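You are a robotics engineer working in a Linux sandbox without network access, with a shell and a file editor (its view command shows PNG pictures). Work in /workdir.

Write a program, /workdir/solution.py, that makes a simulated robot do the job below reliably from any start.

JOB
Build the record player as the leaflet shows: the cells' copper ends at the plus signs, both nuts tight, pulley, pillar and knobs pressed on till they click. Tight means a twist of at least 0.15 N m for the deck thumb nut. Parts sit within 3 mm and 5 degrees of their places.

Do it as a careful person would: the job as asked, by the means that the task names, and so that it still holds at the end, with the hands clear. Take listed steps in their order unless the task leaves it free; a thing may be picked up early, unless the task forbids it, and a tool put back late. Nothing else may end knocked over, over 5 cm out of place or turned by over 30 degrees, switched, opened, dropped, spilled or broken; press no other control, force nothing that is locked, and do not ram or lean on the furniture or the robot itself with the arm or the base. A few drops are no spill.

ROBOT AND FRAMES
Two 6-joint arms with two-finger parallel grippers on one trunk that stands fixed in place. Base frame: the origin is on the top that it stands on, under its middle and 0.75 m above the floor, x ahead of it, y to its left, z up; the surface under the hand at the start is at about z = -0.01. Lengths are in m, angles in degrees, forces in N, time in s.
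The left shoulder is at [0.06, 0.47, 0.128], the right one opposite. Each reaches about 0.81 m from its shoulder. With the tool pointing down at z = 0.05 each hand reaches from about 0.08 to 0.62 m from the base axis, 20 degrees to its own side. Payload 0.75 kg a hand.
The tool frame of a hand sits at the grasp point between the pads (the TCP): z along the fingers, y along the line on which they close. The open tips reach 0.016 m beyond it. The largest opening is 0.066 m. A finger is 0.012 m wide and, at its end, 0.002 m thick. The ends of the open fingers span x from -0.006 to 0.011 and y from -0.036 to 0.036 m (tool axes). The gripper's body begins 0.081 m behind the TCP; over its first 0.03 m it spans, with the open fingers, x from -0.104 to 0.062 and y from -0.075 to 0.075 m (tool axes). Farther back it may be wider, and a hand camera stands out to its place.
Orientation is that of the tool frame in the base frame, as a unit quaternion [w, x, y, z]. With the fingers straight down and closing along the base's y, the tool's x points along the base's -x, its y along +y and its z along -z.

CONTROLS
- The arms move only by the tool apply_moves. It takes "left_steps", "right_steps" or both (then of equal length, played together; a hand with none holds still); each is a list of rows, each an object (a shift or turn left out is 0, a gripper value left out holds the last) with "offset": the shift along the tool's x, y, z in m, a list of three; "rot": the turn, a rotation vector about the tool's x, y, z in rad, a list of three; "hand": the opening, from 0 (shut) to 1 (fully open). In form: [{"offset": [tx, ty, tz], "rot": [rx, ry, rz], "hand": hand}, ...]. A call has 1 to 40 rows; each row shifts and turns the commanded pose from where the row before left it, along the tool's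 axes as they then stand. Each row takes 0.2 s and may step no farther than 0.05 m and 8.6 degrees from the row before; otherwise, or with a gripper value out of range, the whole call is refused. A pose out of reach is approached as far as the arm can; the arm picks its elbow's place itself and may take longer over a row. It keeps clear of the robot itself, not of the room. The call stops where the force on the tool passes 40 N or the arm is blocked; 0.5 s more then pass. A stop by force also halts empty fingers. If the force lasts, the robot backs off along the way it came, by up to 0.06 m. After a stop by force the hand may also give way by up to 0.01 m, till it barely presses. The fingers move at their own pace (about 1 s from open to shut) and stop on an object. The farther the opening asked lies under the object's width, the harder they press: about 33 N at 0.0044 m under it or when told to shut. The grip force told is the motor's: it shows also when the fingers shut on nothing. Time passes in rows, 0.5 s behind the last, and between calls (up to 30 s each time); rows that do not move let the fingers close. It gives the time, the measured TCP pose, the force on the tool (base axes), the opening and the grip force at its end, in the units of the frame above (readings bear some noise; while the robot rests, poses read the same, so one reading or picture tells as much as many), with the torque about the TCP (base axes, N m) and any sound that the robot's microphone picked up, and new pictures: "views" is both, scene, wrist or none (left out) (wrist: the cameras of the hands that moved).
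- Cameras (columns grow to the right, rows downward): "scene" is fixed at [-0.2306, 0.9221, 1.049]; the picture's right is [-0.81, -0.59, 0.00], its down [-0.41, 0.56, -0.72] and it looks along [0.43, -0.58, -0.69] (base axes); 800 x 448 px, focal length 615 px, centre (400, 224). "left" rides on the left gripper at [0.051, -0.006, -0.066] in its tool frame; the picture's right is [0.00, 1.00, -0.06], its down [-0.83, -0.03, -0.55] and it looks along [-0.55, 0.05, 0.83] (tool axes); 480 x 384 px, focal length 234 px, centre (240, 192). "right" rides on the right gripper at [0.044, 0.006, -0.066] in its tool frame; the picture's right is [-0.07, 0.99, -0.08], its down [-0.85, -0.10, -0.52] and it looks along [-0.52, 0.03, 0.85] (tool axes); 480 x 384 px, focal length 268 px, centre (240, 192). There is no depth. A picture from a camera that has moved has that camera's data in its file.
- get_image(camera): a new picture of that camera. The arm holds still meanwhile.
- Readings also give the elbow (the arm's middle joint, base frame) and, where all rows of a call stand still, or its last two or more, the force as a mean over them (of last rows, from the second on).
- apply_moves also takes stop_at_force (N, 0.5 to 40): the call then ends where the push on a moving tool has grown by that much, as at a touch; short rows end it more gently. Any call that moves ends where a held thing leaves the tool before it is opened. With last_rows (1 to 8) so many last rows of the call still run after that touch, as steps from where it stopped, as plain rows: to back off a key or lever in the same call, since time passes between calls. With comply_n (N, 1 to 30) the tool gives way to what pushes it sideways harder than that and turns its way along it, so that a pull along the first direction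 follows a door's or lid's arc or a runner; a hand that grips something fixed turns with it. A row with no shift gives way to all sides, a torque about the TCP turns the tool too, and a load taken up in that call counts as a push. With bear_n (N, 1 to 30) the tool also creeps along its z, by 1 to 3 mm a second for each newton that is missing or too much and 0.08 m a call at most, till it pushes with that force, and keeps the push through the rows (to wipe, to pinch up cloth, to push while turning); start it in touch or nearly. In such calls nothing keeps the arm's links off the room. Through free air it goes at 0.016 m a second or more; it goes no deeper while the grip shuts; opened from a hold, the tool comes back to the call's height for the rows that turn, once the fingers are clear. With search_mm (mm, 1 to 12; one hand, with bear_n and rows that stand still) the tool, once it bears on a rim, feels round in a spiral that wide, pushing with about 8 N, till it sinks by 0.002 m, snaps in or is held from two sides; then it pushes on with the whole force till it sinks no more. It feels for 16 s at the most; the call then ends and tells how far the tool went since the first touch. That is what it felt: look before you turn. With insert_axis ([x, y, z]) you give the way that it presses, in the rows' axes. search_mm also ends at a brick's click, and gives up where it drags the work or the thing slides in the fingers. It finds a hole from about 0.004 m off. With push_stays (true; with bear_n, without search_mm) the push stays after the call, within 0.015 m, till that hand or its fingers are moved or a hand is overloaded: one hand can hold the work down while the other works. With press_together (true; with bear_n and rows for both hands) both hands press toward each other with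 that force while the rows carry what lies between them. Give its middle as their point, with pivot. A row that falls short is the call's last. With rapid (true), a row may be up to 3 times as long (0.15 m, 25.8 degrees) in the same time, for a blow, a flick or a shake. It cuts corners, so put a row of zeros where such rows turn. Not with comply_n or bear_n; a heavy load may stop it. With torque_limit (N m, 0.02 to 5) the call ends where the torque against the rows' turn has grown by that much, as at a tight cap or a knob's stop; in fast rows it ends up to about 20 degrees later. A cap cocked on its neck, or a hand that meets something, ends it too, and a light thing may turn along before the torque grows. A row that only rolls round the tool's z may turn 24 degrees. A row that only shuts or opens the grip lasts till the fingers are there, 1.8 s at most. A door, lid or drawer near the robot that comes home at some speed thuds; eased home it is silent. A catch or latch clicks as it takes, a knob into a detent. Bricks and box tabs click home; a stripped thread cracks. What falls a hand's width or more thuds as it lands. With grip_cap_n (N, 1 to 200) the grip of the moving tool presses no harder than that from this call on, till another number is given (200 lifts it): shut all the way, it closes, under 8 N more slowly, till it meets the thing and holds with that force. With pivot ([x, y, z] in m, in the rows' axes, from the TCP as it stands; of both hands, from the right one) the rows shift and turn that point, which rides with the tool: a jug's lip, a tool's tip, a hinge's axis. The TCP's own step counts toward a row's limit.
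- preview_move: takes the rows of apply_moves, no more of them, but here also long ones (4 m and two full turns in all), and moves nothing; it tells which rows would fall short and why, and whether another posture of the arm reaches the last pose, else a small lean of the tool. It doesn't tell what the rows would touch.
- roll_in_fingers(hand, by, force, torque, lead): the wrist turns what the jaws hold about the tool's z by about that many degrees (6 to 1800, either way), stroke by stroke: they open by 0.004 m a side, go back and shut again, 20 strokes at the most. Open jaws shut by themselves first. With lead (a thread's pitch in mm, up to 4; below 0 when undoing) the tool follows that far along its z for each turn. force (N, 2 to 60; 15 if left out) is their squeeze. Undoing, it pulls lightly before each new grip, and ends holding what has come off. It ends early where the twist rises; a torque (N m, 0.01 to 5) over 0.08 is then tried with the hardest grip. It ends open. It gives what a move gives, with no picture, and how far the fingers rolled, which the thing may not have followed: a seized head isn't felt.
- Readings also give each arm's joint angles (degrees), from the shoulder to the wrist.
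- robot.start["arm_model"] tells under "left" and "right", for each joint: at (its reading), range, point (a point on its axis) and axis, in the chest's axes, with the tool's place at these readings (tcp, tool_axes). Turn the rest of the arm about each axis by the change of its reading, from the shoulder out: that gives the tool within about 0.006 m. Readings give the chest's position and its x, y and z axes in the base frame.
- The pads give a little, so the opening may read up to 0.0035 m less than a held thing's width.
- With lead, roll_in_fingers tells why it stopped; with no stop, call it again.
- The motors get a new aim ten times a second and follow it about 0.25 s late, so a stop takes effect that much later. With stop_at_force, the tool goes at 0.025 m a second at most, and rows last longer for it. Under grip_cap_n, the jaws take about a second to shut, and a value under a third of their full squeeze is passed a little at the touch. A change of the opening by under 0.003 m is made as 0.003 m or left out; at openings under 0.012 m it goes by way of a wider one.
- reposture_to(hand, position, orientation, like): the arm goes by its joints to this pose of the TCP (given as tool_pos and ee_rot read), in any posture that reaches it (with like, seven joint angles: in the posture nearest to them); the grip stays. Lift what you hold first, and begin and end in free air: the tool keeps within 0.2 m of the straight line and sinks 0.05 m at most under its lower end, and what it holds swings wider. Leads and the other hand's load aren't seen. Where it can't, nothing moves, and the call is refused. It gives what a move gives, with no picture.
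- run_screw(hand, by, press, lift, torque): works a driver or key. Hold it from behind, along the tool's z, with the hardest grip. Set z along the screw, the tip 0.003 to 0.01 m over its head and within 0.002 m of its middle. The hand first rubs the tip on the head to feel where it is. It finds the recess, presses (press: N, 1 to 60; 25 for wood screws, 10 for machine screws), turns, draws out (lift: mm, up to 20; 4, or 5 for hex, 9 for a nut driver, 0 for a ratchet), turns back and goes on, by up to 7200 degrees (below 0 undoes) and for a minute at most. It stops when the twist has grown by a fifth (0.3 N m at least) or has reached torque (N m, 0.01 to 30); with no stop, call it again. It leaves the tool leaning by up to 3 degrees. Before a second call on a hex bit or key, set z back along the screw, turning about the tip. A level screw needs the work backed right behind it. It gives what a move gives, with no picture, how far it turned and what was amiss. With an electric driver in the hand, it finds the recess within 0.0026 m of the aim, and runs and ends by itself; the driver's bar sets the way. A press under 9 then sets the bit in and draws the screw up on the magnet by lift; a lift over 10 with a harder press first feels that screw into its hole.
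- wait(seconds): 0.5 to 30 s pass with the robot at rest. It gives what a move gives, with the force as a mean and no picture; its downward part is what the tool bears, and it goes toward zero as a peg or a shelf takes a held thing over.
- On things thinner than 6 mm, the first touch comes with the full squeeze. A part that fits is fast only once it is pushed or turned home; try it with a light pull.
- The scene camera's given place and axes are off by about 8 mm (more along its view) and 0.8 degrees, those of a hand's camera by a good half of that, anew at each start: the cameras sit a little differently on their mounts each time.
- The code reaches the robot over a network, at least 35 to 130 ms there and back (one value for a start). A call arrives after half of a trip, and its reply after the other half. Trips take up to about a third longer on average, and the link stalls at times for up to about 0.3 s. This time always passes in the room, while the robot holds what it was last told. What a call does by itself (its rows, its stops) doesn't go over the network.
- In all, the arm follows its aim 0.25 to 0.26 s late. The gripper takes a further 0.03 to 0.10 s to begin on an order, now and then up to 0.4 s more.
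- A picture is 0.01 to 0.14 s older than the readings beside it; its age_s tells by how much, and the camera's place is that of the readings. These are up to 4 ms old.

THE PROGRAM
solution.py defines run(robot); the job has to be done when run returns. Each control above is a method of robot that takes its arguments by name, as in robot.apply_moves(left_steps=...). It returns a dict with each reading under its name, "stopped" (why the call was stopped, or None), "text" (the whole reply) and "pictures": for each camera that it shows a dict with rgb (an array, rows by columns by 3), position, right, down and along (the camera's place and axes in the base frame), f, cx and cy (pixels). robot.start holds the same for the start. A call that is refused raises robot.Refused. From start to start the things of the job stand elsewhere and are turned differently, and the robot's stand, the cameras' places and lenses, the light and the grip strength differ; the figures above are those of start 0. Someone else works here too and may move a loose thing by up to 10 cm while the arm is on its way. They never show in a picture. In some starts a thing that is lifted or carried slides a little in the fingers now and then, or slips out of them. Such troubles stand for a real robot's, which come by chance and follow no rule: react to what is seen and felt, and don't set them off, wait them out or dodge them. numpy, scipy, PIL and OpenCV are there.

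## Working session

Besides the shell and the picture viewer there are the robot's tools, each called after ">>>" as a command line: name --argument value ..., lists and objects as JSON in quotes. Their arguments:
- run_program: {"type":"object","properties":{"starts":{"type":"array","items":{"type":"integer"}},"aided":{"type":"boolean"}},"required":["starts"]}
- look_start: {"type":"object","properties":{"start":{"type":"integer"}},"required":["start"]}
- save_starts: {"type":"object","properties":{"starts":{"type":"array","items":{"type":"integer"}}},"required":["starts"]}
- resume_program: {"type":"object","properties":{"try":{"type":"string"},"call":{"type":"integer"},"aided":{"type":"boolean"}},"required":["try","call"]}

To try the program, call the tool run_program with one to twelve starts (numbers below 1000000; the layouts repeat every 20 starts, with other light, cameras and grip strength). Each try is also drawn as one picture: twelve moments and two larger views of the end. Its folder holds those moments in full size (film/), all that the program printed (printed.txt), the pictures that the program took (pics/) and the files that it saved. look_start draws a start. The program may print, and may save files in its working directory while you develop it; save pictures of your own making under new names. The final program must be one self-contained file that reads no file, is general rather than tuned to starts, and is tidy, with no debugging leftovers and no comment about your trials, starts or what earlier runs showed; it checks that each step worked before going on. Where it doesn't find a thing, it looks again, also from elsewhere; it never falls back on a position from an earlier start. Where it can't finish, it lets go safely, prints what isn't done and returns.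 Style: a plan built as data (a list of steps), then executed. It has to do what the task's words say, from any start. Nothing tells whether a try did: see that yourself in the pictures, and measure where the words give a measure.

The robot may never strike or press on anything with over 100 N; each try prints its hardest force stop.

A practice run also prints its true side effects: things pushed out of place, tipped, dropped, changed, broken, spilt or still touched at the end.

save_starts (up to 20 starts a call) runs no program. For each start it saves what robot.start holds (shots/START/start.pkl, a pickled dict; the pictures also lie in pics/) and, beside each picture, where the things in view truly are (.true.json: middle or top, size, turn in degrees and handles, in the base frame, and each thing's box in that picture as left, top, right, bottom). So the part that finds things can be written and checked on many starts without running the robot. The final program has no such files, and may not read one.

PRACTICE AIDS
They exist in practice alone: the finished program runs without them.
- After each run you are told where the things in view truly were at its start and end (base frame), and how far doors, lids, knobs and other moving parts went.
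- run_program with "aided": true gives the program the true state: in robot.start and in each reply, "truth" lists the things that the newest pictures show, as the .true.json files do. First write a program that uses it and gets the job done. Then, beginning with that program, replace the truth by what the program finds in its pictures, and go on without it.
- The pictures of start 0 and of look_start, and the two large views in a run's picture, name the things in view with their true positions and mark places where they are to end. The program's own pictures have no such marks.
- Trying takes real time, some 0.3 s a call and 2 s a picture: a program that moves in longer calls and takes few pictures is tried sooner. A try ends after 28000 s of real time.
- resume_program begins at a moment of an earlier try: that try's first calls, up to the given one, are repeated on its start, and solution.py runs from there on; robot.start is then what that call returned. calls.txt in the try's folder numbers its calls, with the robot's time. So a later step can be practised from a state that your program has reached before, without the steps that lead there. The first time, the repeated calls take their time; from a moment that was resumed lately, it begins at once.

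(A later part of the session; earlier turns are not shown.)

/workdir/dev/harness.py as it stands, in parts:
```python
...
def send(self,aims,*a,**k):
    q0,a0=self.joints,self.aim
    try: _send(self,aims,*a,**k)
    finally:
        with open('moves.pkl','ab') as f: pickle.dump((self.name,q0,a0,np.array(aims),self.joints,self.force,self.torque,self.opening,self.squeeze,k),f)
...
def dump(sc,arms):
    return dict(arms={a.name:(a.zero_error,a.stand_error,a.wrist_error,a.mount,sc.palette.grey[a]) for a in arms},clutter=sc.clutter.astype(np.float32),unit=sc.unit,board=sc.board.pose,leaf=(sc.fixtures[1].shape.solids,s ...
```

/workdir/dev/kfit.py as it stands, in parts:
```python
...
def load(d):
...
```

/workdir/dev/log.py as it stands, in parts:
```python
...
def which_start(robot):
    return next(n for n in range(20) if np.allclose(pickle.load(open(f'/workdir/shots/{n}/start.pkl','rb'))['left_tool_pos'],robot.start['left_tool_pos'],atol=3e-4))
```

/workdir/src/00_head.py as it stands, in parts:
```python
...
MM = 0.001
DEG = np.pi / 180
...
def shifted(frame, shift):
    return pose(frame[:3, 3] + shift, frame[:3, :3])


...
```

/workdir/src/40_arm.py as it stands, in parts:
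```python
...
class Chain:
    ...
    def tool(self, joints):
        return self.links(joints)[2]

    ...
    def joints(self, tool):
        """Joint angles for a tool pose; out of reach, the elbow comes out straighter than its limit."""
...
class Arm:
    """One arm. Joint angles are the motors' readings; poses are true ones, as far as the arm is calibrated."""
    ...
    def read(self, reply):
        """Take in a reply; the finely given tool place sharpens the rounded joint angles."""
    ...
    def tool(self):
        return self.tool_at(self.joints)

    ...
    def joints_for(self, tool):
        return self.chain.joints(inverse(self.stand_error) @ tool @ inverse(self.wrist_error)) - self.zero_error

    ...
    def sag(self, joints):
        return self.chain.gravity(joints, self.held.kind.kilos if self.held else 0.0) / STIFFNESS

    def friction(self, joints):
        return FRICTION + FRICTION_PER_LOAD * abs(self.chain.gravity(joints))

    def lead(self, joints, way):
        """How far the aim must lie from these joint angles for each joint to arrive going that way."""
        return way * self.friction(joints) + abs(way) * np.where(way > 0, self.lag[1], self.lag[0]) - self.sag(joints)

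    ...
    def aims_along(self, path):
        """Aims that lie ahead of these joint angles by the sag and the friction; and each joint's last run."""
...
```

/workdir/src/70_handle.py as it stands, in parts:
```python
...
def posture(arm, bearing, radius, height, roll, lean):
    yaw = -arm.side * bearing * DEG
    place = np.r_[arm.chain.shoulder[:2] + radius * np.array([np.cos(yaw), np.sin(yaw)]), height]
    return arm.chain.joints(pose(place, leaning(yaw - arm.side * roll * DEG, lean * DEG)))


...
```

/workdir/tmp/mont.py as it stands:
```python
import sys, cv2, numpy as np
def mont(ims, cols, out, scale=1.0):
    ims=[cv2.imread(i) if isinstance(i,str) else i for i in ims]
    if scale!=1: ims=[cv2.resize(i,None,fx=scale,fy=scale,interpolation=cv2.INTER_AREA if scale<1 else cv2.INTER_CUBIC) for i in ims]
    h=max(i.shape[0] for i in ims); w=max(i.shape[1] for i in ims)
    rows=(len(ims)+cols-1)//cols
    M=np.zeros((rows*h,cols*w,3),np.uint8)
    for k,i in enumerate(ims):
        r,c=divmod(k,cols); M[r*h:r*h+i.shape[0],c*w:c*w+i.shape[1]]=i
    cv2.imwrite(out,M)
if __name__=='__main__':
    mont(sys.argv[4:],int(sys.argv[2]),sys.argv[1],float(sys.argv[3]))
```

```bash
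cd /workdir && cat src/70_handle.py src/80_steps.py dev/harness.py dev/log.py dev/build.sh dev/show.py dev/ed.py
```

```text
# ---------------------------------------------------------------------------
# Looking for parts, taking them up and setting them down
# ---------------------------------------------------------------------------

# Hand poses about an arm's own shoulder: bearing toward the middle, radius, height, roll and lean.
PARKED = (-5, 0.23, 0.24, 0, 0)
SURVEY = ((40, 0.36, 0.22, 0, 10), (62, 0.47, 0.19, -50, 10), (68, 0.44, 0.19, 10, -10), (80, 0.35, 0.21, 25, -10),
          (85, 0.26, 0.19, -80, -5), (72, 0.22, 0.21, -5, -15), (52, 0.31, 0.19, 110, -5), (35, 0.21, 0.21, 0, -12),
          (22, 0.30, 0.19, -110, -5), (5, 0.23, 0.20, 30, -5), (0, 0.36, 0.21, -15, -5), (5, 0.48, 0.19, 75, -5),
          (12, 0.48, 0.19, -10, -5), (26, 0.40, 0.20, 0, -10), (42, 0.44, 0.20, -110, -10),
          (55, 0.42, 0.20, 115, -10), (50, 0.52, 0.16, 5, 5), (52, 0.36, 0.16, -25, 25))


def posture(arm, bearing, radius, height, roll, lean):
    yaw = -arm.side * bearing * DEG
    place = np.r_[arm.chain.shoulder[:2] + radius * np.array([np.cos(yaw), np.sin(yaw)]), height]
    return arm.chain.joints(pose(place, leaning(yaw - arm.side * roll * DEG, lean * DEG)))


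class Handler:
    """Both arms and the scene; one arm works at a time."""

    def __init__(self, robot):
        self.arms = [Arm(robot, name) for name in HANDS]
        self.scene = None

    def survey(self):
        """Pictures of the whole workplace, from well above it."""
        views = []
        for arm in self.arms:
            self.park(arm)
        for arm in self.arms:
            for station in SURVEY:
                arm.go([posture(arm, *station)], opening=FULL_OPENING, rest=1)
                views.append(arm.picture())
            self.park(arm)
        return views

    def park(self, arm):
        goal = posture(arm, *PARKED)
        if abs(goal - arm.joints).max() > 3 * DEG:
            arm.go(way_to(self.scene, arm, goal) if self.scene else [goal])

    def travel(self, arm, tool, **options):
        for other in self.arms:
            if other is not arm:
                self.park(other)
        arm.go(way_to(self.scene, arm, nearest_reach(arm, tool)), rest=1, **options)

    def look_at(self, point, standoff, count):
        """Pictures of a point from several sides, by the arm that is better placed."""
        options = [(viewpoints(self.scene, arm, point, standoff, count), arm) for arm in self.arms if not arm.held]
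        chosen, arm = min(options, key=lambda option: sum(cost - 50 for cost, _ in option[0])
                          + 4 * norm(option[1].tool[:3, 3] - point))
        views = []
        for _, tool in chosen:
            self.travel(arm, tool, opening=FULL_OPENING)
            views.append(arm.picture())
        if not views:
            raise Trouble("no hand camera gets near enough")
        return views

    def inspect(self, part):
        """Measure how a loose part lies; if it is not there any more, look for it."""
        scene, kind = self.scene, part.kind
        size = norm(np.ptp(part.shape.edges[:, :3], axis=0))
        for _ in range(3):
            views = self.look_at(part.middle, 0.055 + 0.4 * size, 2)
            mark = apply(part.pose, np.multiply(kind.mark[:3], scene.unit))
            score, where = recognise(kind, part.shape, views, scene.palette, mark, scene.ground(mark + CROSS * 8 * MM),
                                     scene.around(part.middle, part))
            if score > LEAST_SCORE:
                part.pose = where
                return
            self.seek(part)
        raise Trouble(f"the {kind.name} cannot be made out")

    def seek(self, part):
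        """Find a part again: first round its last place, then everywhere."""
        scene, last = self.scene, part.middle
        last[2] = scene.ground(last)
        views = self.look_at(last, 0.17, 4)
        if not scene.find_again(part, views, last, 0.16) and not scene.find_again(part, views + self.survey()):
            raise Trouble(f"the {part.kind.name} is lost")

    def pick(self, arm, part, hold, grip):
        scene, width = self.scene, hold.width * self.scene.unit
        self.travel(arm, shifted(part.pose @ grip, HOVER * EZ), opening=width + PLAY)
        view, others = arm.picture(), scene.around(part.middle, part)
        trust = trusting(part.pose, (2 * MM, 2 * MM, 0.3 * MM), np.radians([0.3, 0.3, 2]))
        fit = fit_shape(part.shape, [view], part.pose, trust, (7, 5, 3, 2), others)
        if rating(part.kind, part.shape, [view], scene.palette, fit, others) < 0.5 * LEAST_SCORE:
            raise Trouble(f"the {part.kind.name} has been moved")
        part.pose = fit.pose
        for height in (0.012, 0.004, 0.0):
            arm.slide(shifted(part.pose @ grip, height * EZ), pace=0.4)
        arm.fingers(0.0)
        if not -4.5 * MM < arm.opening - width < 2 * MM:
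            arm.fingers(width + PLAY)
            raise Trouble(f"the fingers missed the {part.kind.name}")
        arm.held, arm.hold, arm.grip = part, hold, inverse(arm.tool) @ part.pose
        arm.grip[1, 3] -= apply(arm.grip, np.multiply(hold.middle, scene.unit))[1]

    def check_grip(self, arm, view):
        """Measure how the part sits in the fingers, where it may have slid down."""
        part, down = arm.held, -view.tool[2, :3]
        if arm.opening < arm.hold.width * self.scene.unit - 4.5 * MM:
            raise Trouble(f"the {part.kind.name} has slipped out")
        trust = trusting(arm.grip, np.multiply((1, 0.2, 2), MM), np.radians([0.5, 1, 0.5]))
        fits = [fit_shape(part.shape, [view.seen_from(view.tool)], shifted(arm.grip, slid * MM * down), trust,
                          (5, 4, 3, 2)) for slid in (0, 2, 4, 6, 8)]
        arm.grip = max(fits, key=lambda fit: fit.support - 8 * norm(fit.pose[:3, 3] - arm.grip[:3, 3])).pose

    def best_turn(self, arm, poses, leave, easy_lean=25 * DEG):
        """Of these poses for the held part, and all their turns if it is round, the one that suits the arm best."""
        part = arm.held
        poses = np.array([where @ pose(rotation=spin) for where in poses
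                          for spin in about(2, SPINS if part.kind.is_round else SPINS[:1])])
        costs = tool_costs(self.scene, arm, poses @ inverse(arm.grip), arm.opening + PLAY,
                           [other for other in self.scene.parts if other is not part], leave, easy_lean)
        if not np.isfinite(costs.min()):
            raise Trouble(f"the hand cannot bring the {part.kind.name} there")
        return poses[costs.argmin()]

    def let_go(self, arm, leave=0.02 * EZ):
        """Take the strain off the part, open the fingers and draw back."""
        arm.held.pose = arm.tool @ arm.grip
        arm.held = None
        arm.creep(arm.tool)
        arm.fingers(arm.hold.width * self.scene.unit + PLAY)
        arm.slide(shifted(arm.tool, leave), pace=0.4)

    def lower(self, arm, way, distance, force=0.0):
        """Creep on that way, giving way to the sides, till something bars it; returns how far it went."""
        start = arm.tool
        gone = 0.0
        while gone < distance:
            before, turn_kept = gone, pose(arm.tool[:3, 3], start[:3, :3])
            arm.creep(shifted(turn_kept, 2 * MM * way), force * way)
            gone = (arm.tool[:3, 3] - start[:3, 3]) @ way
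            if gone - before < 0.5 * MM:
                break
        return gone

    def put_down(self, arm, where):
        where = self.best_turn(arm, [where], 0.012 * EZ)
        self.travel(arm, shifted(where @ inverse(arm.grip), HOVER * EZ))
        self.check_grip(arm, arm.picture())
        arm.slide(shifted(where @ inverse(arm.grip), 4 * MM * EZ), pace=0.4)
        self.lower(arm, -EZ, 0.009)
        self.let_go(arm)
# ---------------------------------------------------------------------------
# Fitting the parts, and the plan
# ---------------------------------------------------------------------------

@dataclass(frozen=True)
class Step:
    what: str
    kind: Kind
    base: Kind                  # what it goes on
    seat: tuple                 # where its origin ends, in the base's frame (mm)
    depth: float                # how far it goes from its first touch to its seat (mm)
    finish: object              # what makes it stay
    axis: tuple = (0, 0, 1)     # the part's z in the base's frame
    out: tuple = (0, 0, 1)      # the side from which it comes
    easy_lean: float = 25       # how far the hand may well lean there (degrees)


class Builder(Handler):

    def __init__(self, robot):
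        super().__init__(robot)
        self.built = []

    def find_kit(self, kinds):
        views = self.survey()
        self.scene = Scene(self.arms, views)
        self.scene.discover(kinds + [STAND], views)
        self.built = [self.scene.case]

    def base(self, step):
        return next(part for part in self.built if part.kind is step.base)

    def seats(self, step, part):
        """The poses at which the part may end, and the way out of its seat."""
        base = self.base(step).pose
        seat = base @ pose(np.multiply(step.seat, self.scene.unit), swing(EZ, step.axis))
        over = seat @ turned(np.eye(4), about(0, np.pi), part.shape.middle * EZ)
        return [seat, over] if step.kind.two_way else [seat], base[:3, :3] @ step.out

    def fetch(self, step):
        """Take up a part for this step with a grip that suits its seat; returns the arm that holds it."""
        scene = self.scene
        loose = [part for part in scene.parts if part.kind is step.kind and part not in self.built]
        if not loose:
            loose = scene.discover([step.kind], self.survey())
        if not loose:
            raise Trouble(f"no {step.kind.name} was found")
        seats, out = self.seats(step, loose[0])
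        part = min(loose, key=lambda part: norm(part.middle - seats[0][:3, 3]))
        costs = np.min([[grip_costs(scene, arm, part, seat, (step.depth + 3) * MM * out, step.easy_lean * DEG)
                         for arm in self.arms] for seat in seats], 0)
        for _ in range(5):
            self.inspect(part)
            askew = abs(wrap(4 * angle(part.pose[:3, 2], EZ))) / 4 > 7 * DEG
            arm, hold, grip, rest = route(scene, self.arms, part, costs, askew and step.kind is not CELL)
            self.pick(arm, part, hold, grip)
            if rest is None:
                return arm
            self.put_down(arm, rest)
        raise Trouble(f"the {step.kind.name} would not lie as needed")

    def sight_base(self, arm, step, view):
        """Correct the poses of all that is built, as this hand sees them from close by."""
        scene = self.scene
        held = [Thing(None, arm.held.shape, view.tool @ arm.grip)] if arm.held else []
        plate, base = scene.deck if scene.deck in self.built else scene.case, self.base(step)
        for thing, moved, height, tilt in ((plate, self.built, 1.5, 0.02), (base, [base], 0.2, 0.2)):
            trust = trusting(thing.pose, np.multiply((1.5, 1.5, height), MM), np.radians([tilt, tilt, 0.3]))
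            others = held + [other for other in self.built if other is not thing]
            fit = fit_shape(thing.shape, [view], thing.pose, trust, (7, 5, 3, 2), others)
            change = fit.pose @ inverse(thing.pose) if fit.support > 0.25 else np.eye(4)
            for part in moved:
                part.pose = change @ part.pose
            if base is plate:
                break

    def insert(self, arm, step):
        """Bring the held part to its seat and feel it in; returns the tool's pose with the part home."""
        seats, out = self.seats(step, arm.held)
        depth = step.depth * self.scene.unit
        seat = inverse(self.base(step).pose) @ self.best_turn(arm, seats, (depth + 3 * MM) * out, step.easy_lean * DEG)

        def home():
            return self.base(step).pose @ seat @ inverse(arm.grip)

        self.travel(arm, shifted(home(), (depth + 5 * MM) * out + 0.03 * EZ))
        for gap in (7 * MM, 3 * MM):
            view = arm.picture()
            self.check_grip(arm, view)
            self.sight_base(arm, step, view)
            arm.slide(shifted(home(), (depth + gap) * out), pace=0.4, rest=1)
        self.feel_in(arm, shifted(home(), depth * out), -out, min(depth - 2 * MM, 3 * MM))
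        return home()

    def align(self, arm, tool, way):
        for _ in range(4):
            miss = tool[:3, 3] - arm.tool[:3, 3]
            if norm(miss - miss @ way * way) < 0.25 * MM and abs(miss @ way) < 1.2 * MM:
                break
            arm.creep(tool)

    def feel_in(self, arm, mouth, way, enough):
        """Try the likeliest places round the mouth till the part sinks in."""
        across = swing(EZ, way)[:, :2]
        spots = np.array(list(itertools.product(np.arange(-16, 17) * 0.25 * MM, repeat=2)))
        chance = np.exp(-0.5 * (norm(spots) / (1.2 * MM)) ** 2)
        for _ in range(24):
            spot = spots[chance.argmax()]
            self.align(arm, shifted(mouth, across @ spot - 2 * MM * way), way)
            self.lower(arm, way, enough + (mouth[:3, 3] - arm.tool[:3, 3]) @ way)
            if (arm.tool[:3, 3] - mouth[:3, 3]) @ way < enough:
                self.lower(arm, way, enough + (mouth[:3, 3] - arm.tool[:3, 3]) @ way, 3.0)
            offset = arm.tool[:3, 3] - mouth[:3, 3]
            if offset @ way >= enough:
                return
            for tried, sure in ((offset @ across, 0.95), (spot, 0.4)):
                chance *= 1 - sure * np.exp(-0.5 * (norm(spots - tried) / (0.7 * MM)) ** 2)
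            arm.creep(shifted(arm.tool, -3 * MM * way))
        raise Trouble(f"the {arm.held.kind.name} did not find its seat")

    def set_in(self, arm, step, home):
        way = -self.seats(step, arm.held)[1]
        self.lower(arm, way, (home[:3, 3] - arm.tool[:3, 3]) @ way + 4 * MM)
        self.lower(arm, way, (home[:3, 3] - arm.tool[:3, 3]) @ way + 4 * MM, 5.0)
        self.let_go(arm)

    def press_on(self, arm, step, home):
        way = -self.seats(step, arm.held)[1]
        for force in (0, 5, 10, 15, 20, 25):
            self.lower(arm, way, (home[:3, 3] - arm.tool[:3, 3]) @ way + 4 * MM, force)
        self.let_go(arm)

    def screw_on(self, arm, step, home):
        self.set_in(arm, step, home)

    def carry_out(self, step):
        arm = self.fetch(step)
        part = arm.held
        step.finish(self, arm, step, self.insert(arm, step))
        part.pose = self.seats(step, part)[0][0]
        self.built.append(part)


PLAN = [
    Step("speaker into its ring", SPEAKER, CASE, (*SPEAKER_AXIS, FLOOR), 6, Builder.set_in),
    Step("motor into its ring", MOTOR, CASE, (*MOTOR_AXIS, FLOOR), 8, Builder.set_in),
    Step("first cell, copper end at the plus sign", CELL, CASE, (*HOLDERS[0], 23), 10, Builder.set_in, (1, 0, 0)),
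    Step("second cell, copper end at the plus sign", CELL, CASE, (*HOLDERS[1], 23), 10, Builder.set_in, (1, 0, 0)),
    Step("deck over the studs", DECK, CASE, (0, 0, DECK_TOP), 18, Builder.set_in),
    Step("first nut tight", NUT, DECK, (*STUDS[0], 0), 14, Builder.screw_on, easy_lean=4),
    Step("second nut tight", NUT, DECK, (*STUDS[1], 0), 14, Builder.screw_on, easy_lean=4),
    Step("pillar pressed in", PILLAR, DECK, (*PILLAR_AXIS, -10), 10, Builder.press_on),
    Step("pulley pressed on", PULLEY, MOTOR, (0, 0, 44), 9, Builder.press_on),
    Step("first knob pressed on", KNOB, DECK, (*KNOB_SHAFTS[0], 3), 9, Builder.press_on),
    Step("second knob pressed on", KNOB, DECK, (*KNOB_SHAFTS[1], 3), 9, Builder.press_on),
    Step("idler on its pin", IDLER, DECK, (*IDLER_AXIS, 5), 9.5, Builder.set_in),
    Step("platter on its boss", PLATTER, DECK, (*PLATTER_AXIS, 4), 11.5, Builder.set_in),
    Step("tone arm on the pillar and in its rest", TONE_ARM, DECK, (*PILLAR_AXIS, 16), 14, Builder.set_in),
    Step("counterweight on the tone arm", WEIGHT, TONE_ARM, (0, 16, TUBE_HEIGHT), 18.4, Builder.set_in, (0, 1, 0),
         (0, 1, 0)),
]
import pickle, time
np.set_printoptions(precision=2,suppress=True,linewidth=200)
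def say(*a):
    with open('out.txt','a') as f: print(*a,file=f)
def restore(arms,d):
    sc=Scene.__new__(Scene); s=d['unit']/MM; sc.unit=d['unit']; K={k.name:k for k in KINDS+(CASE,DECK)}
    sc.shapes={k:k.build(Shape(s,max(2.0,k.mark[3]/20))) for k in KINDS}
    sc.parts=[Thing(K[n],sc.shapes.get(K[n]) or K[n].build(Shape(s)),p) for n,p in d['parts']]; sc.case,sc.deck=sc.parts[:2]
    sc.board=Thing(BOARD,BOARD.build(Shape(s)),d['board']); sc.table=sc.board.pose[2,3]-12*sc.unit
    L=Shape(); L.solids=d['leaf'][0]; sc.fixtures=[sc.board,Thing(None,L,d['leaf'][1]),robot_body(arms)]
    sc.palette=Palette.__new__(Palette); sc.palette.odds=d['odds'].astype(np.float32); sc.palette.grey={}
    for a in arms: a.zero_error,a.stand_error,a.wrist_error,a.mount,sc.palette.grey[a]=d['arms'][a.name]
    sc.clutter=d.get('clutter')
    return sc
_send=Arm.send
def send(self,aims,*a,**k):
    q0,a0=self.joints,self.aim
    try: _send(self,aims,*a,**k)
    finally:
        with open('moves.pkl','ab') as f: pickle.dump((self.name,q0,a0,np.array(aims),self.joints,self.force,self.torque,self.opening,self.squeeze,k),f)
Arm.send=send
def keep(tag,view,**extra):
    with open('views.pkl','ab') as f: pickle.dump(dict(tag=tag,hand=view.arm.name,rgb=view.rgb,f=view.focal,pose=view.pose,tool=view.tool,free=view.free,opening=view.opening,**extra),f)
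def dump(sc,arms):
    return dict(arms={a.name:(a.zero_error,a.stand_error,a.wrist_error,a.mount,sc.palette.grey[a]) for a in arms},clutter=sc.clutter.astype(np.float32),unit=sc.unit,board=sc.board.pose,leaf=(sc.fixtures[1].shape.solids,sc.fixtures[1].pose),parts=[(p.kind.name,p.pose) for p in sc.parts],odds=sc.palette.odds.astype(np.float16))
CTX=dict(ref=None,tag='',n=0,t=0,b=None)
def mm(v): return '['+' '.join('%.1f'%x for x in np.ravel(v)/MM)+']'
def nn(v): return '['+' '.join('%.1f'%x for x in np.ravel(v))+']'
class Tap:
    def __init__(s,r): s.r=r; s.start=r.start; s.Refused=r.Refused
    def __getattr__(s,k):
        def f(**a):
            CTX['n']+=1; rep=getattr(s.r,k)(**a); CTX['t']=rep.get('t',CTX['t'])
            if rep.get('truth'): CTX['truth']=rep['truth']
            if k!='get_image':
                odd=[l for l in rep['text'].splitlines() if not l.startswith(('left_','right_','chest','t:','truth','{','Moved','Done','moved'))and l.strip()]
                for l in odd:
                    key=''.join(c for c in l if not c.isdigit())
                    if 'sound' in l.lower() or 'click' in l or rep['stopped'] or key not in CTX: say('   TEXT',l[:200]); CTX[key]=1
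            return rep
        return f
def wrapm(cls,name,after=None,before=None):
    old=getattr(cls,name)
    def f(*a,**k):
        s=before(*a,**k) if before else None
        r=old(*a,**k)
        if after: after(s,r,*a,**k)
        return r
    setattr(cls,name,f)
def _pic(s,v,arm):
    b=CTX['b']; CTX['pic']=CTX.get('pic',-1)+1
    keep(CTX['tag'],v,joints=v.joints,held=arm.held and arm.held.kind.name,grip=arm.grip,truth=CTX.get('truth'),unit=b.scene and b.scene.unit,parts=b.scene and [(p.kind.name,p.pose) for p in b.scene.parts])
wrapm(Arm,'picture',_pic)
def _creep(s,r,arm,tool,force=np.zeros(3),**k):
    ref=CTX['ref'] if CTX['ref'] is not None else tool
    say('      creep',mm(tool[:3,3]-ref[:3,3]),'%.0fN'%norm(force),'->',mm(arm.tool[:3,3]-ref[:3,3]),nn(arm.force),'w%.1f'%(arm.opening/MM))
wrapm(Arm,'creep',_creep)
def _b(self,arm,mouth,*a): CTX['ref']=mouth; say('  feel_in at',mm(arm.tool[:3,3]-mouth[:3,3]),'lean %.0f'%(angle(mouth[:3,2],-EZ)/DEG),'toolx',nn(mouth[:2,0]))
wrapm(Builder,'feel_in',lambda s,r,self,arm,mouth,*a:say('  IN at',mm(arm.tool[:3,3]-mouth[:3,3])),_b)
wrapm(Handler,'inspect',lambda s,r,self,part:say('  inspect',part.kind.name,'moved',mm(part.middle-s),'tilt %.0f'%(angle(part.pose[:3,2],EZ)/DEG),'pic',CTX['pic']),lambda self,part:part.middle)
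wrapm(Handler,'pick',lambda s,r,self,arm,part,hold,grip:say('  picked',arm.name,'refit',mm(part.middle-s),'off',mm((arm.grip@grip)[:3,3]),'w %.1f/%.1f %.0fN'%(arm.opening/MM,hold.width*self.scene.unit/MM,arm.squeeze),'pic',CTX['pic']),lambda self,arm,part,*a:part.middle)
wrapm(Handler,'check_grip',lambda s,r,self,arm,view:say('  grip moved',mm(apply(arm.grip,np.multiply(arm.hold.middle,self.scene.unit))-apply(s,np.multiply(arm.hold.middle,self.scene.unit))),nn(rotvec(arm.grip[:3,:3]@s[:3,:3].T)/DEG),'pic',CTX['pic']),lambda self,arm,view:arm.grip)
def _seat(self,step): return apply(self.base(step).pose,np.multiply(step.seat,self.scene.unit))
wrapm(Builder,'sight_base',lambda s,r,self,arm,step,view:say('  base moved',mm(_seat(self,step)-s)),lambda self,arm,step,view:_seat(self,step))
def which_start(robot):
    return next(n for n in range(20) if np.allclose(pickle.load(open(f'/workdir/shots/{n}/start.pkl','rb'))['left_tool_pos'],robot.start['left_tool_pos'],atol=3e-4))
cd /workdir; python3 - "$@" <<'PY'
import glob,sys
open('solution.py','w').write('\n\n\n'.join(open(f).read().strip('\n') for f in sorted(glob.glob('src/*.py'))+sys.argv[1:])+'\n')
PY
exec(open('/workdir/dev/core.py').read())
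# usage: show.py cols size  run:pic[:kind] ...   (kind: crop on that part; "-" no overlay)
import functools
@functools.cache
def recs(r): return records(glob.glob(f'/workdir/runs/{r.split("/")[0]}_start{r.split("/")[1]}/views.pkl')[0])
def draw(spec,size):
    r,n,*k=spec.split(':'); R=recs(r)[int(n)]; v=as_view(R); v.rgb=(255*(v.rgb/255)**.7).astype(np.uint8); k=k[0] if k else ''
    items=[(nm,KN[nm].build(Shape(R['unit']/MM)),p) for nm,p in R['parts'] or []]
    if R['held']: items.insert(0,(R['held'],KN[R['held']].build(Shape(R['unit']/MM)),R['tool']@R['grip']))
    items.sort(key=lambda i:(not i[0].startswith(k.strip('-') or '?'),norm(apply(i[2],i[1].middle)-R['tool'][:3,3])))
    it=[i[1:] for i in items]
    if k.strip('-'):
        im=overlay(v,it,size,pad=1.7,dots='-' not in k)
    else: im=overlay(v,it,k=size/384,dots='-' not in k)
    return cv2.putText(im,spec,(3,14),0,.45,(0,255,255))
if __name__=='__main__': mont([draw(s,int(sys.argv[2])) for s in sys.argv[3:]],int(sys.argv[1]),'/workdir/tmp/a.png')
def sub(f,a,b):
    s=open(f).read(); assert s.count(a)==1,(f,a,s.count(a)); open(f,'w').write(s.replace(a,b))
```

```bash
cd /workdir; cat dev/core.py; ls runs | tail -30
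```

```text
import glob,sys,pickle,json,time,os
sys.path[:0]=['/workdir/tmp']
from mont import mont
for f in sorted(glob.glob('/workdir/src/*.py')): exec(compile(open(f).read(),f,'exec'),globals())
np.set_printoptions(precision=2,suppress=True,linewidth=200)
def truth(st):
    seen={}
    for c in ['scene','left','right']:
        for t in json.load(open(f'/workdir/shots/{st%20}/pics/000_{c}.true.json'))['things']: seen[(t['name'],tuple(t['centre']))]=t
    return list(seen.values())
def overlay(view,items,size=None,k=2,flip=True,pad=1.25,others=(),dots=True):
    pts=[]
    for sh,T in items:
        i,p,n,w=visible_outline(view,sh,T,others); pts.append(view.project(apply(T,p)))
    H,W=view.rgb.shape[:2]
    if size and len(pts[0]):
        lo,hi=pts[0].min(0),pts[0].max(0); c=(lo+hi)/2; k=size/((hi-lo).max()*pad+6); out=(size,size)
    elif size: c=np.array([W-1,H-1])/2; k=size/W; out=(size,size)
    else: c=np.array([W-1,H-1])/2; out=(int(W*k),int(H*k))
    s=-k if flip else k; o=(np.array(out)-1)/2-s*c
    src=view.rgb[...,::-1].copy(); src[...,0]=np.where(view.free>0,src[...,0],src[...,0]//2+60)
    im=cv2.warpAffine(src,np.array([[s,0,o[0]],[0,s,o[1]]]),out,flags=cv2.INTER_CUBIC)
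    for P,col in zip(pts if dots else [],itertools.cycle([(0,255,0),(255,0,255),(255,255,0),(0,128,255)])):
        for u in P*s+o: cv2.circle(im,tuple((u*16).astype(int)),14,col,-1,cv2.LINE_AA,4)
    return im
class FakeRobot:
    def __init__(s,st): s.start=pickle.load(open(f'/workdir/shots/{st}/start.pkl','rb'))
def load_survey(st):
    rb=FakeRobot(st); arms={h:Arm(rb,h) for h in HANDS}; views=[]
    f=sorted(glob.glob(f'/workdir/runs/*_start{st}/survey.pkl'))[-1]
    for h,q,o,p,t in pickle.load(open(f,'rb')):
        a=arms[h]; a.joints,a.opening=q,o
        v=HandView(a,p); v.given=pose(p['position'],np.transpose([p['right'],p['down'],p['along']])); views.append(v)
    return rb,arms,views
def load_cal(st):
    rb,arms,views=load_survey(st); c,pts=pickle.load(open(f'/workdir/tmp/cal{st}.pkl','rb'))
    for h in HANDS: arms[h].zero_error,arms[h].mount=c[h]
    for v in views: v.place()
    return rb,arms,views,pts
def ortho(views,z,step=.0015,x=(.68,0),y=(.56,-.56),far=.45):
    g=np.stack(np.meshgrid(np.arange(*x,-step),np.arange(*y,-step),[z],indexing='ij'),-1)[:,:,0].astype(np.float32); S=[]
    for v in views:
        u=v.project(g); im=sample(v.rgb,u).astype(np.float16); im[(lookup(v.free,u)==0)|(norm(g-v.pose[:3,3])>far)]=np.nan; S.append(im)
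    S=np.sort(np.array(S),0); n=np.isfinite(S).sum(0)
    return np.nan_to_num(np.take_along_axis(S,(n//2)[None],0)[0]).astype(np.uint8)[...,::-1].copy()
NAMES={'record player case':CASE,'deck plate':DECK,'turntable motor':MOTOR,'small loudspeaker':SPEAKER,'baby cell':CELL,'idler wheel':IDLER,'turntable platter':PLATTER,'tone arm':TONE_ARM,'counterweight':WEIGHT,'deck thumb nut':NUT,'motor pulley':PULLEY,'tone arm pillar':PILLAR,'push-on control cap':KNOB}
def truth_map(T,case):
    c=[t for t in T if t['name']=='record player case'][0]
    return case@inverse(pose(np.r_[c['centre'][:2],c['foot_top_z'][0]],turn(EZ*c['yaw']*DEG)))
def records(f):
    out=[]
    with open(f,'rb') as h:
        while True:
            try: out.append(pickle.load(h))
            except EOFError: return out
def as_view(r):
    v=View(r['rgb'],r['f'],(240,192),r['pose']); v.free=r['free']; return v
KN={k.name:k for k in KINDS+(CASE,DECK)}
def misfits(views,plates):
    out=[]
    for v in views:
        o=[]
        for th in plates:
            i,p,n,w=visible_outline(v,th.shape,th.pose,[x for x in plates[:2] if x is not th],5)
            if len(p)>8:
                off,cl=find_edges(v,v.project(apply(th.pose,p)),n,5); o.append((n,off,cl*w))
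        x=np.zeros(2)
        if o:
            n,off,w=(np.concatenate(c) for c in zip(*o))
            for k in range(6):
                W=w/(1+((off-n@x)/1)**2)**2; x=np.linalg.solve(n.T@(n*W[:,None])+np.eye(2)*.3,n.T@(W*off))
        out.append(norm(x))
    return np.array(out)
003_start0
004_start1
005_start13
005_start16
005_start9
006_start1
007_start0
007_start18
008_start0
008_start1
008_start12
008_start13
008_start14
008_start16
008_start18
008_start2
008_start3
008_start4
008_start6
008_start9
009_start2
010_start2
011_start12
011_start14
011_start4
011_start9
012_start0
012_start1
012_start2
012_start3
```

View /workdir/start0/pics/000_scene.png

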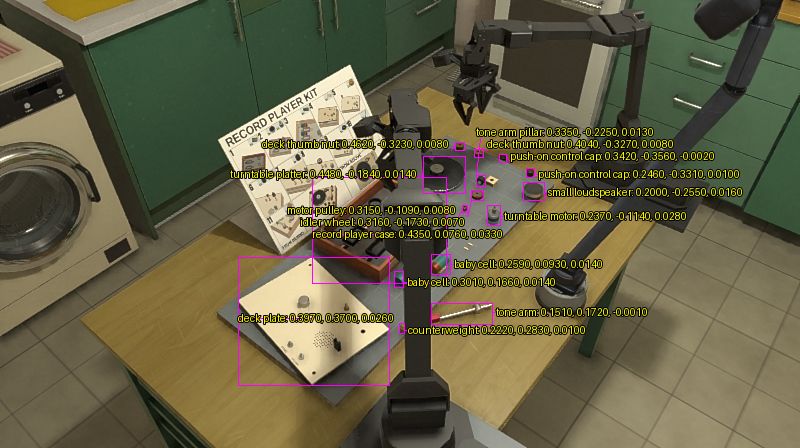

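```bash
cd /workdir && cat runs/011_start4/out.txt | cut -c1-150 | head -90; python3 -c "
import json
d=json.load(open('shots/0/pics/000_scene.true.json'))
for t in d['things']: print(t)
print([k for k in d])
" | cut -c1-330
```

```text
STEP speaker into its ring call 0 t 0
   TEXT left joints allow a turn about the tool's z of: [170.0, -170.0]
   TEXT right joints allow a turn about the tool's z of: [160.0, -180.0]
   TEXT right hand out of reach, approached as far as the arm can: row 32 (row 32: the arm would meet the robot's body; short by 0.006 m and 0.0 degre
TROUBLE the right arm was stopped: out of reach
TROUBLE the right arm was stopped: out of reach
STEP motor into its ring call 5 t 18.1
  inspect motor moved [0.3 0.5 0.1] tilt 0 pic 2
  picked right refit [0.1 0.0 0.2] off [-0.8 0.0 -1.5] w 27.0/28.4 33N pic 3
  grip moved [-0.5 -0.2 0.7] [-0.2 1.2 0.0] pic 4
  base moved [-0.3 -0.2 -0.1]
  grip moved [0.2 -0.0 -0.5] [0.1 0.3 -0.0] pic 5
  base moved [0.1 0.1 0.0]
  feel_in at [0.3 -2.5 2.3] lean 9 toolx [-0.8 -0.6]
      creep [-0.0 0.0 2.0] 0N -> [1.0 -1.5 2.3] [-2.0 -3.4 1.7] w27.0
      creep [-0.0 0.0 2.0] 0N -> [1.3 -1.1 2.4] [-3.5 -4.5 0.4] w27.0
      creep [-0.0 0.0 2.0] 0N -> [2.3 -0.6 2.2] [4.9 3.1 4.2] w27.0
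      creep [-0.0 0.0 2.0] 0N -> [2.3 -0.6 2.2] [4.1 3.7 4.2] w27.0
      creep [2.3 -0.6 0.2] 0N -> [2.2 -0.6 2.1] [-1.7 -1.9 8.5] w27.0
      creep [2.2 -0.6 0.1] 3N -> [2.2 -0.7 2.1] [5.3 5.0 11.9] w27.0
      creep [2.2 -0.7 5.1] 0N -> [2.3 -0.2 2.2] [5.3 4.0 -2.4] w27.0
      creep [-0.4 0.6 2.0] 0N -> [-0.5 -0.3 -0.8] [-8.7 -10.0 -1.2] w27.0
      creep [-0.4 0.6 2.0] 0N -> [-0.5 -0.3 -0.6] [-9.4 -10.5 -1.2] w27.0
      creep [-0.4 0.6 2.0] 0N -> [-0.4 -0.3 -1.0] [-8.7 -10.0 -1.6] w27.0
      creep [-0.4 0.6 2.0] 0N -> [-0.4 -0.3 -1.2] [-9.5 -9.8 -1.7] w27.0
      creep [-0.4 -0.3 -3.2] 0N -> [-0.4 -0.2 -5.5] [3.7 3.2 2.4] w27.0
  IN at [-0.4 -0.2 -5.5]
      creep [-0.4 -0.2 -7.5] 0N -> [-0.3 -0.3 -8.0] [7.4 7.7 8.0] w27.0
      creep [-0.3 -0.3 -10.0] 0N -> [0.7 0.5 -8.4] [4.4 5.7 8.4] w27.0
      creep [0.7 0.5 -10.4] 5N -> [0.8 0.6 -8.4] [-0.4 -1.4 9.6] w27.0
      creep [0.8 0.6 -8.4] 0N -> [0.7 0.5 -8.5] [4.7 4.7 7.4] w27.0
STEP first cell, copper end at the plus sign call 38 t 61.7
  inspect cell moved [-0.3 0.2 0.1] tilt 90 pic 7
  picked left refit [0.6 0.0 0.2] off [-0.7 -0.0 -1.1] w 23.1/24.6 33N pic 8
  grip moved [-0.1 0.3 0.1] [-0.1 -0.3 0.5] pic 9
  base moved [0.4 0.4 0.3]
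  grip moved [-0.1 -0.1 0.3] [0.0 0.1 -0.2] pic 10
  base moved [0.1 0.2 -0.1]
  feel_in at [-0.5 1.4 1.6] lean 8 toolx [-0.1 -1.0]
      creep [-0.0 -0.0 2.0] 0N -> [2.4 -1.1 1.6] [2.3 -2.6 0.9] w23.1
      creep [-0.0 -0.0 2.0] 0N -> [1.2 -0.2 1.5] [-2.8 3.5 -0.2] w23.1
      creep [-0.0 -0.0 2.0] 0N -> [1.2 -0.2 1.4] [6.1 -3.6 -0.2] w23.1
      creep [-0.0 -0.0 2.0] 0N -> [1.2 -0.2 1.4] [7.1 -4.2 1.5] w23.1
      creep [1.2 -0.2 -0.6] 0N -> [1.4 -0.5 -1.0] [1.5 -1.3 4.2] w23.1
      creep [1.4 -0.5 -3.0] 0N -> [1.7 -0.1 -2.5] [-0.6 0.8 3.3] w23.1
      creep [1.7 -0.1 -4.5] 0N -> [2.5 -0.4 -2.2] [-9.1 7.6 1.1] w23.1
      creep [2.5 -0.4 -4.2] 3N -> [3.0 -0.3 -2.3] [2.2 -1.9 11.9] w23.1
      creep [3.0 -0.3 0.7] 0N -> [3.0 -0.0 -2.3] [2.1 -2.0 -4.0] w23.1
      creep [-0.7 0.3 2.0] 0N -> [-0.7 0.8 0.5] [-1.3 0.3 -4.9] w23.1
      creep [-0.7 0.3 2.0] 0N -> [-0.7 0.9 0.5] [2.2 -2.0 -3.1] w23.1
      creep [-0.7 0.3 2.0] 0N -> [-0.7 0.8 0.5] [-1.4 0.9 -4.3] w23.1
      creep [-0.7 0.3 2.0] 0N -> [-1.0 1.0 0.9] [-1.3 1.4 -4.0] w23.1
      creep [-1.0 1.0 -1.1] 0N -> [-1.2 1.0 -1.9] [-7.8 6.3 1.1] w23.1
      creep [-1.2 1.0 -3.9] 0N -> [-1.2 0.8 -1.9] [6.5 -4.2 8.7] w23.1
      creep [-1.2 0.8 -3.9] 3N -> [-0.9 0.6 -1.9] [1.2 -1.8 9.1] w23.1
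      creep [-0.9 0.6 1.1] 0N -> [-2.2 1.0 -0.3] [2.0 -2.2 -3.9] w23.1
      creep [0.8 -0.5 2.0] 0N -> [0.5 1.5 2.5] [-6.6 6.5 0.0] w23.1
      creep [0.8 -0.5 2.0] 0N -> [1.7 1.0 2.7] [-10.1 10.9 -2.0] w23.1
      creep [0.8 -0.5 2.0] 0N -> [1.4 0.8 2.7] [-10.0 9.9 -2.5] w23.1
      creep [0.8 -0.5 2.0] 0N -> [1.3 0.9 -0.5] [2.8 -2.2 1.8] w23.1
      creep [1.3 0.9 -2.5] 0N -> [1.0 0.6 -2.4] [6.5 -6.3 7.4] w23.1
      creep [1.0 0.6 -4.4] 0N -> [1.4 0.3 -2.4] [6.1 -4.3 8.2] w23.1
      creep [1.4 0.3 -4.4] 3N -> [1.5 0.4 -2.5] [4.9 -5.2 10.9] w23.1
      creep [1.5 0.4 0.5] 0N -> [0.8 1.0 -0.3] [0.9 -0.6 -3.6] w23.1
      creep [-0.4 -1.0 2.0] 0N -> [1.5 0.1 2.7] [-10.0 9.7 -1.7] w23.1
      creep [-0.4 -1.0 2.0] 0N -> [0.2 0.3 -2.0] [12.4 -9.7 -1.9] w23.1
      creep [-0.4 -1.0 2.0] 0N -> [-0.2 -0.2 2.3] [-2.3 1.0 -3.3] w23.1
      creep [-0.4 -1.0 2.0] 0N -> [-0.4 0.4 -1.7] [12.3 -10.7 -0.5] w23.1
      creep [-0.4 0.4 -3.7] 0N -> [-0.3 0.4 -1.8] [4.1 -4.4 8.2] w23.1
      creep [-0.3 0.4 -3.8] 3N -> [-0.3 0.4 -1.8] [-0.4 1.5 9.0] w23.1
      creep [-0.3 0.4 1.2] 0N -> [-0.2 0.7 0.7] [-1.6 1.2 -3.8] w23.1
      creep [0.3 -1.2 2.0] 0N -> [0.7 -1.2 3.7] [-9.1 8.3 -1.0] w23.1
      creep [0.3 -1.2 2.0] 0N -> [0.5 -1.1 2.2] [-9.9 9.2 -0.8] w23.1
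      creep [0.5 -1.1 0.2] 0N -> [1.4 -1.7 1.5] [2.7 -1.6 6.0] w23.1
      creep [1.4 -1.7 -0.5] 0N -> [1.7 -0.5 -1.4] [-10.3 10.7 -1.8] w23.1
      creep [1.7 -0.5 -3.4] 0N -> [2.4 -0.3 -2.4] [10.5 -10.0 1.2] w23.1
      creep [2.4 -0.3 -4.4] 0N -> [2.2 -0.1 -2.2] [-9.2 10.8 0.3] w23.1
      creep [2.2 -0.1 -4.2] 3N -> [2.6 -0.3 -2.4] [6.9 -6.4 9.6] w23.1
      creep [2.6 -0.3 0.6] 0N -> [3.0 -0.2 2.0] [10.2 -9.6 -1.8] w23.1
      creep [0.4 1.5 2.0] 0N -> [-0.0 0.8 1.9] [-3.9 3.1 -0.5] w23.1
      creep [0.4 1.5 2.0] 0N -> [-0.0 1.4 1.9] [-6.2 5.4 -1.5] w23.1
      creep [0.4 1.5 2.0] 0N -> [0.6 2.0 1.8] [-10.7 8.1 -1.3] w23.1
      creep [0.4 1.5 2.0] 0N -> [1.1 1.4 2.8] [-10.2 9.7 -0.7] w23.1
      creep [1.1 1.4 0.8] 0N -> [1.7 1.2 0.9] [0.6 -1.2 3.3] w23.1
      creep [1.7 1.2 -1.1] 0N -> [2.1 0.1 1.1] [-1.2 1.8 0.5] w23.1
      creep [2.1 0.1 -0.9] 3N -> [1.6 0.4 -2.2] [-0.6 0.3 5.8] w23.1
      creep [1.6 0.4 -4.2] 3N -> [1.7 0.2 -2.3] [4.3 -4.3 11.5] w23.1
      creep [1.7 0.2 0.7] 0N -> [1.1 0.4 -1.1] [6.0 -5.2 -3.3] w23.1
      creep [-1.3 -0.8 2.0] 0N -> [-0.3 0.9 0.4] [1.3 -0.4 -2.9] w23.1
      creep [-1.3 -0.8 2.0] 0N -> [-0.3 0.9 0.4] [-0.1 -1.2 -3.4] w23.1
{'name': 'record player case', 'centre': [0.435, 0.076, 0.033], 'size': [0.272, 0.194, 0.061], 'yaw': -90.0, 'tilt': 0, 'foot_top_z': [0.002, 0.063], 'box': [312, 177, 446, 283]}
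{'name': 'turntable motor', 'centre': [0.237, -0.114, 0.028], 'size': [0.029, 0.029, 0.051], 'yaw': -93.0, 'tilt': 0, 'foot_top_z': [0.002, 0.053], 'box': [487, 205, 500, 225]}
{'name': 'small loudspeaker', 'centre': [0.2, -0.255, 0.016], 'size': [0.05, 0.05, 0.027], 'yaw': -124.0, 'tilt': 0, 'foot_top_z': [0.002, 0.029], 'box': [523, 182, 544, 200]}
{'name': 'baby cell', 'centre': [0.301, 0.166, 0.014], 'size': [0.048, 0.025, 0.025], 'yaw': -93.0, 'tilt': 11, 'foot_top_z': [0.0, 0.029], 'box': [394, 271, 403, 287]}
{'name': 'baby cell', 'centre': [0.259, 0.093, 0.014], 'size': [0.048, 0.025, 0.025], 'yaw': 87.0, 'tilt': 11, 'foot_top_z': [0.0, 0.029], 'box': [431, 254, 450, 274]}
{'name': 'deck plate', 'centre': [0.397, 0.37, 0.026], 'size': [0.272, 0.194, 0.033], 'yaw': 167.0, 'tilt': 0, 'foot_top_z': [0.01, 0.043], 'box': [238, 257, 389, 385]}
{'name': 'idler wheel', 'centre': [0.316, -0.173, 0.007], 'size': [0.031, 0.031, 0.01], 'yaw': -93.0, 'tilt': 0, 'foot_top_z': [0.002, 0.012], 'box': [471, 190, 483, 200]}
{'name': 'turntable platter', 'centre': [0.448, -0.184, 0.014], 'size': [0.151, 0.151, 0.024], 'yaw': 166.0, 'tilt': 0, 'foot_top_z': [0.002, 0.026], 'box': [423, 156, 465, 193]}
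{'name': 'tone arm', 'centre': [0.151, 0.172, -0.001], 'size': [0.017, 0.144, 0.017], 'yaw': -128.0, 'tilt': 90, 'foot_top_z': [-0.011, 0.008], 'box': [431, 303, 492, 324]}
{'name': 'counterweight', 'centre': [0.222, 0.283, 0.01], 'size': [0.017, 0.014, 0.017], 'yaw': 93.0, 'tilt': 23, 'foot_top_z': [-0.001, 0.022], 'box': [399, 323, 404, 333]}
{'name': 'deck thumb nut', 'centre': [0.404, -0.327, 0.008], 'size': [0.024, 0.024, 0.012], 'yaw': 165.0, 'tilt': 0, 'foot_top_z': [0.002, 0.014], 'box': [474, 149, 483, 157]}
{'name': 'deck thumb nut', 'centre': [0.462, -0.323, 0.008], 'size': [0.024, 0.024, 0.012], 'yaw': 124.0, 'tilt': 0, 'foot_top_z': [0.002, 0.014], 'box': [455, 142, 464, 150]}
{'name': 'motor pulley', 'centre': [0.315, -0.109, 0.008], 'size': [0.014, 0.014, 0.012], 'yaw': -93.0, 'tilt': 0, 'foot_top_z': [0.002, 0.014], 'box': [462, 205, 467, 212]}
{'name': 'tone arm pillar', 'centre': [0.335, -0.225, 0.013], 'size': [0.021, 0.021, 0.039], 'yaw': -171.0, 'tilt': 90, 'foot_top_z': [0.001, 0.024], 'box': [476, 175, 485, 186]}
{'name': 'push-on control cap', 'centre': [0.246, -0.331, 0.01], 'size': [0.021, 0.021, 0.016], 'yaw': -50.0, 'tilt': 0, 'foot_top_z': [0.002, 0.018], 'box': [526, 168, 534, 177]}
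{'name': 'push-on control cap', 'centre': [0.342, -0.356, -0.002], 'size': [0.021, 0.021, 0.016], 'yaw': -175.0, 'tilt': 0, 'foot_top_z': [-0.01, 0.006], 'box': [499, 154, 506, 162]}
['time_s', 'things']
```

```bash
cd /workdir && cat body.py | head -40; cat > body.py <<'EOF'
def run(robot):
    st=which_start(robot); a=Arm(robot,'left'); rng=np.random.default_rng(1)
    T0=a.chain.tool(posture(a,45,0.45,0.12,10,5))
    def quat(T): return np.roll(Rotation.from_matrix(T[:3,:3]).as_quat(),1).tolist()
    rep=robot.reposture_to(hand='left',position=T0[:3,3].tolist(),orientation=quat(T0)); a.read(rep); a.aim=a.chain.joints(T0)
    W=np.array([0,0,0,0,0,0.65*DEG]); log=[]
    for i in range(70):
        size=[2,0.7,0.7,2,4][i%5]
        T=shifted(T0,0.8*(a.tool[:3,3]-T0[:3,3])+rng.normal(size=3)*size*MM); goal=a.joints_for(T); q0=a.joints; a0=a.aim
        aim=a.aims_along([goal])[0][0]
        if st==0: aims=[a0+0.7*(aim-a0)+W,aim-W,aim+W,aim]
        elif st==1: aims=[a0+0.5*(aim-a0)+W,a0+0.85*(aim-a0)-W,aim+W,aim-W,aim+W,aim-W,aim+W,aim]
        elif st==2:
            aim=goal-a.sag(goal); F=a.friction(goal)*(1,1,1,1,1,0)
            aims=[aim+(-1)**k*(W+F*s) for k,s in enumerate((1.8,1.6,1.45,1.3,1.15,1.0,0.85,0.7))]+[aim]
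        elif st==3: aims=[a0+0.7*(aim-a0),aim]
        elif st==4:
            way=np.array([1,1,1,1,1,-1]); F=a.friction(goal)*(1,1,1,1,1,0); aim=goal+a.lead(goal,way); back=goal+a.lead(goal,-way)-way*0.2*DEG; back[5]=aim[5]
            aims=[back+W,back-W,back+0.7*(aim-back)+W,aim-W,aim+W,aim]
        a.send(aims)
        log.append((q0,a0,goal,aim,a.joints,a.force,a.sag(goal),a.tool[:3,3]-T[:3,3]))
    pickle.dump(log,open('fine.pkl','wb'))
EOF
bash dev/build.sh dev/harness.py dev/log.py body.py
```

```text
def run(robot):
    st=which_start(robot); arm=Arm(robot,'left'); L=[]; rng=np.random.default_rng(st)
    r={0:.35,1:.47,2:.55,3:.47}[st]
    arm.go([posture(arm,10,r,.16,30,0)])
    cmd=arm.chain.tool(arm.aim)
    def mv(tag,*tw):
        nonlocal cmd
        rows=[]; C=[]
        for t in tw:
            t=np.array(t,float); new=pose(cmd[:3,3]+t[:3],turn(t[3:])@cmd[:3,:3]); s=to_twist(inverse(cmd)@new); cmd=new; C.append(cmd)
            rows.append({'offset':s[:3].tolist(),'rot':s[3:].tolist()} if t.any() else {})
        rep=robot.apply_moves(left_steps=rows); arm.read(rep); L.append((tag,C,arm.joints,arm.force,arm.torque,rep['t']))
        pickle.dump(L,open('ik.pkl','wb'))
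    rad=unit((cmd[:3,3]-arm.chain.shoulder)*(1,1,0)); tan=np.cross(EZ,rad); Z=np.zeros(3)
    mv('start',np.zeros(6))
    if st<3:
        for tag,d,pre,step,n in (('tan',np.r_[tan,Z],8*MM,.3*MM,14),('rad',np.r_[-rad,Z],8*MM,.3*MM,14),('down',np.r_[-EZ,Z],16*MM,.3*MM,10),('roll',np.r_[Z,EZ],2*DEG,.1*DEG,12),('pitch',np.r_[Z,tan],2*DEG,.1*DEG,12)):
            mv(tag,d*pre/2,d*pre/2)
            for i in range(n): mv(tag,d*step)
        x=np.zeros(6)
        for i in range(110):
            new=.75*x+rng.normal(size=6)*np.r_[3*MM,3*MM,7*MM,.8*DEG,.8*DEG,.8*DEG]*rng.choice([.3,1]); d=new-x; x=new
            mv('rand',*[[d],[d/2,d/2],[d,0*d,0*d]][i%3])
    else:
        q0=arm.aim
        for i in range(40):
            aim=q0+rng.normal(size=6)*1.2*DEG; T=arm.chain.tool(aim); qq=Rotation.from_matrix(T[:3,:3]).as_quat()
            try:
                rep=robot.reposture_to(hand='left',position=T[:3,3].tolist(),orientation=np.roll(qq,1).tolist()); arm.read(rep); L.append(('repo',[T],arm.joints,arm.force,arm.torque,rep['t']))
            except robot.Refused as e: say(e)
        pickle.dump(L,open('ik.pkl','wb'))
```

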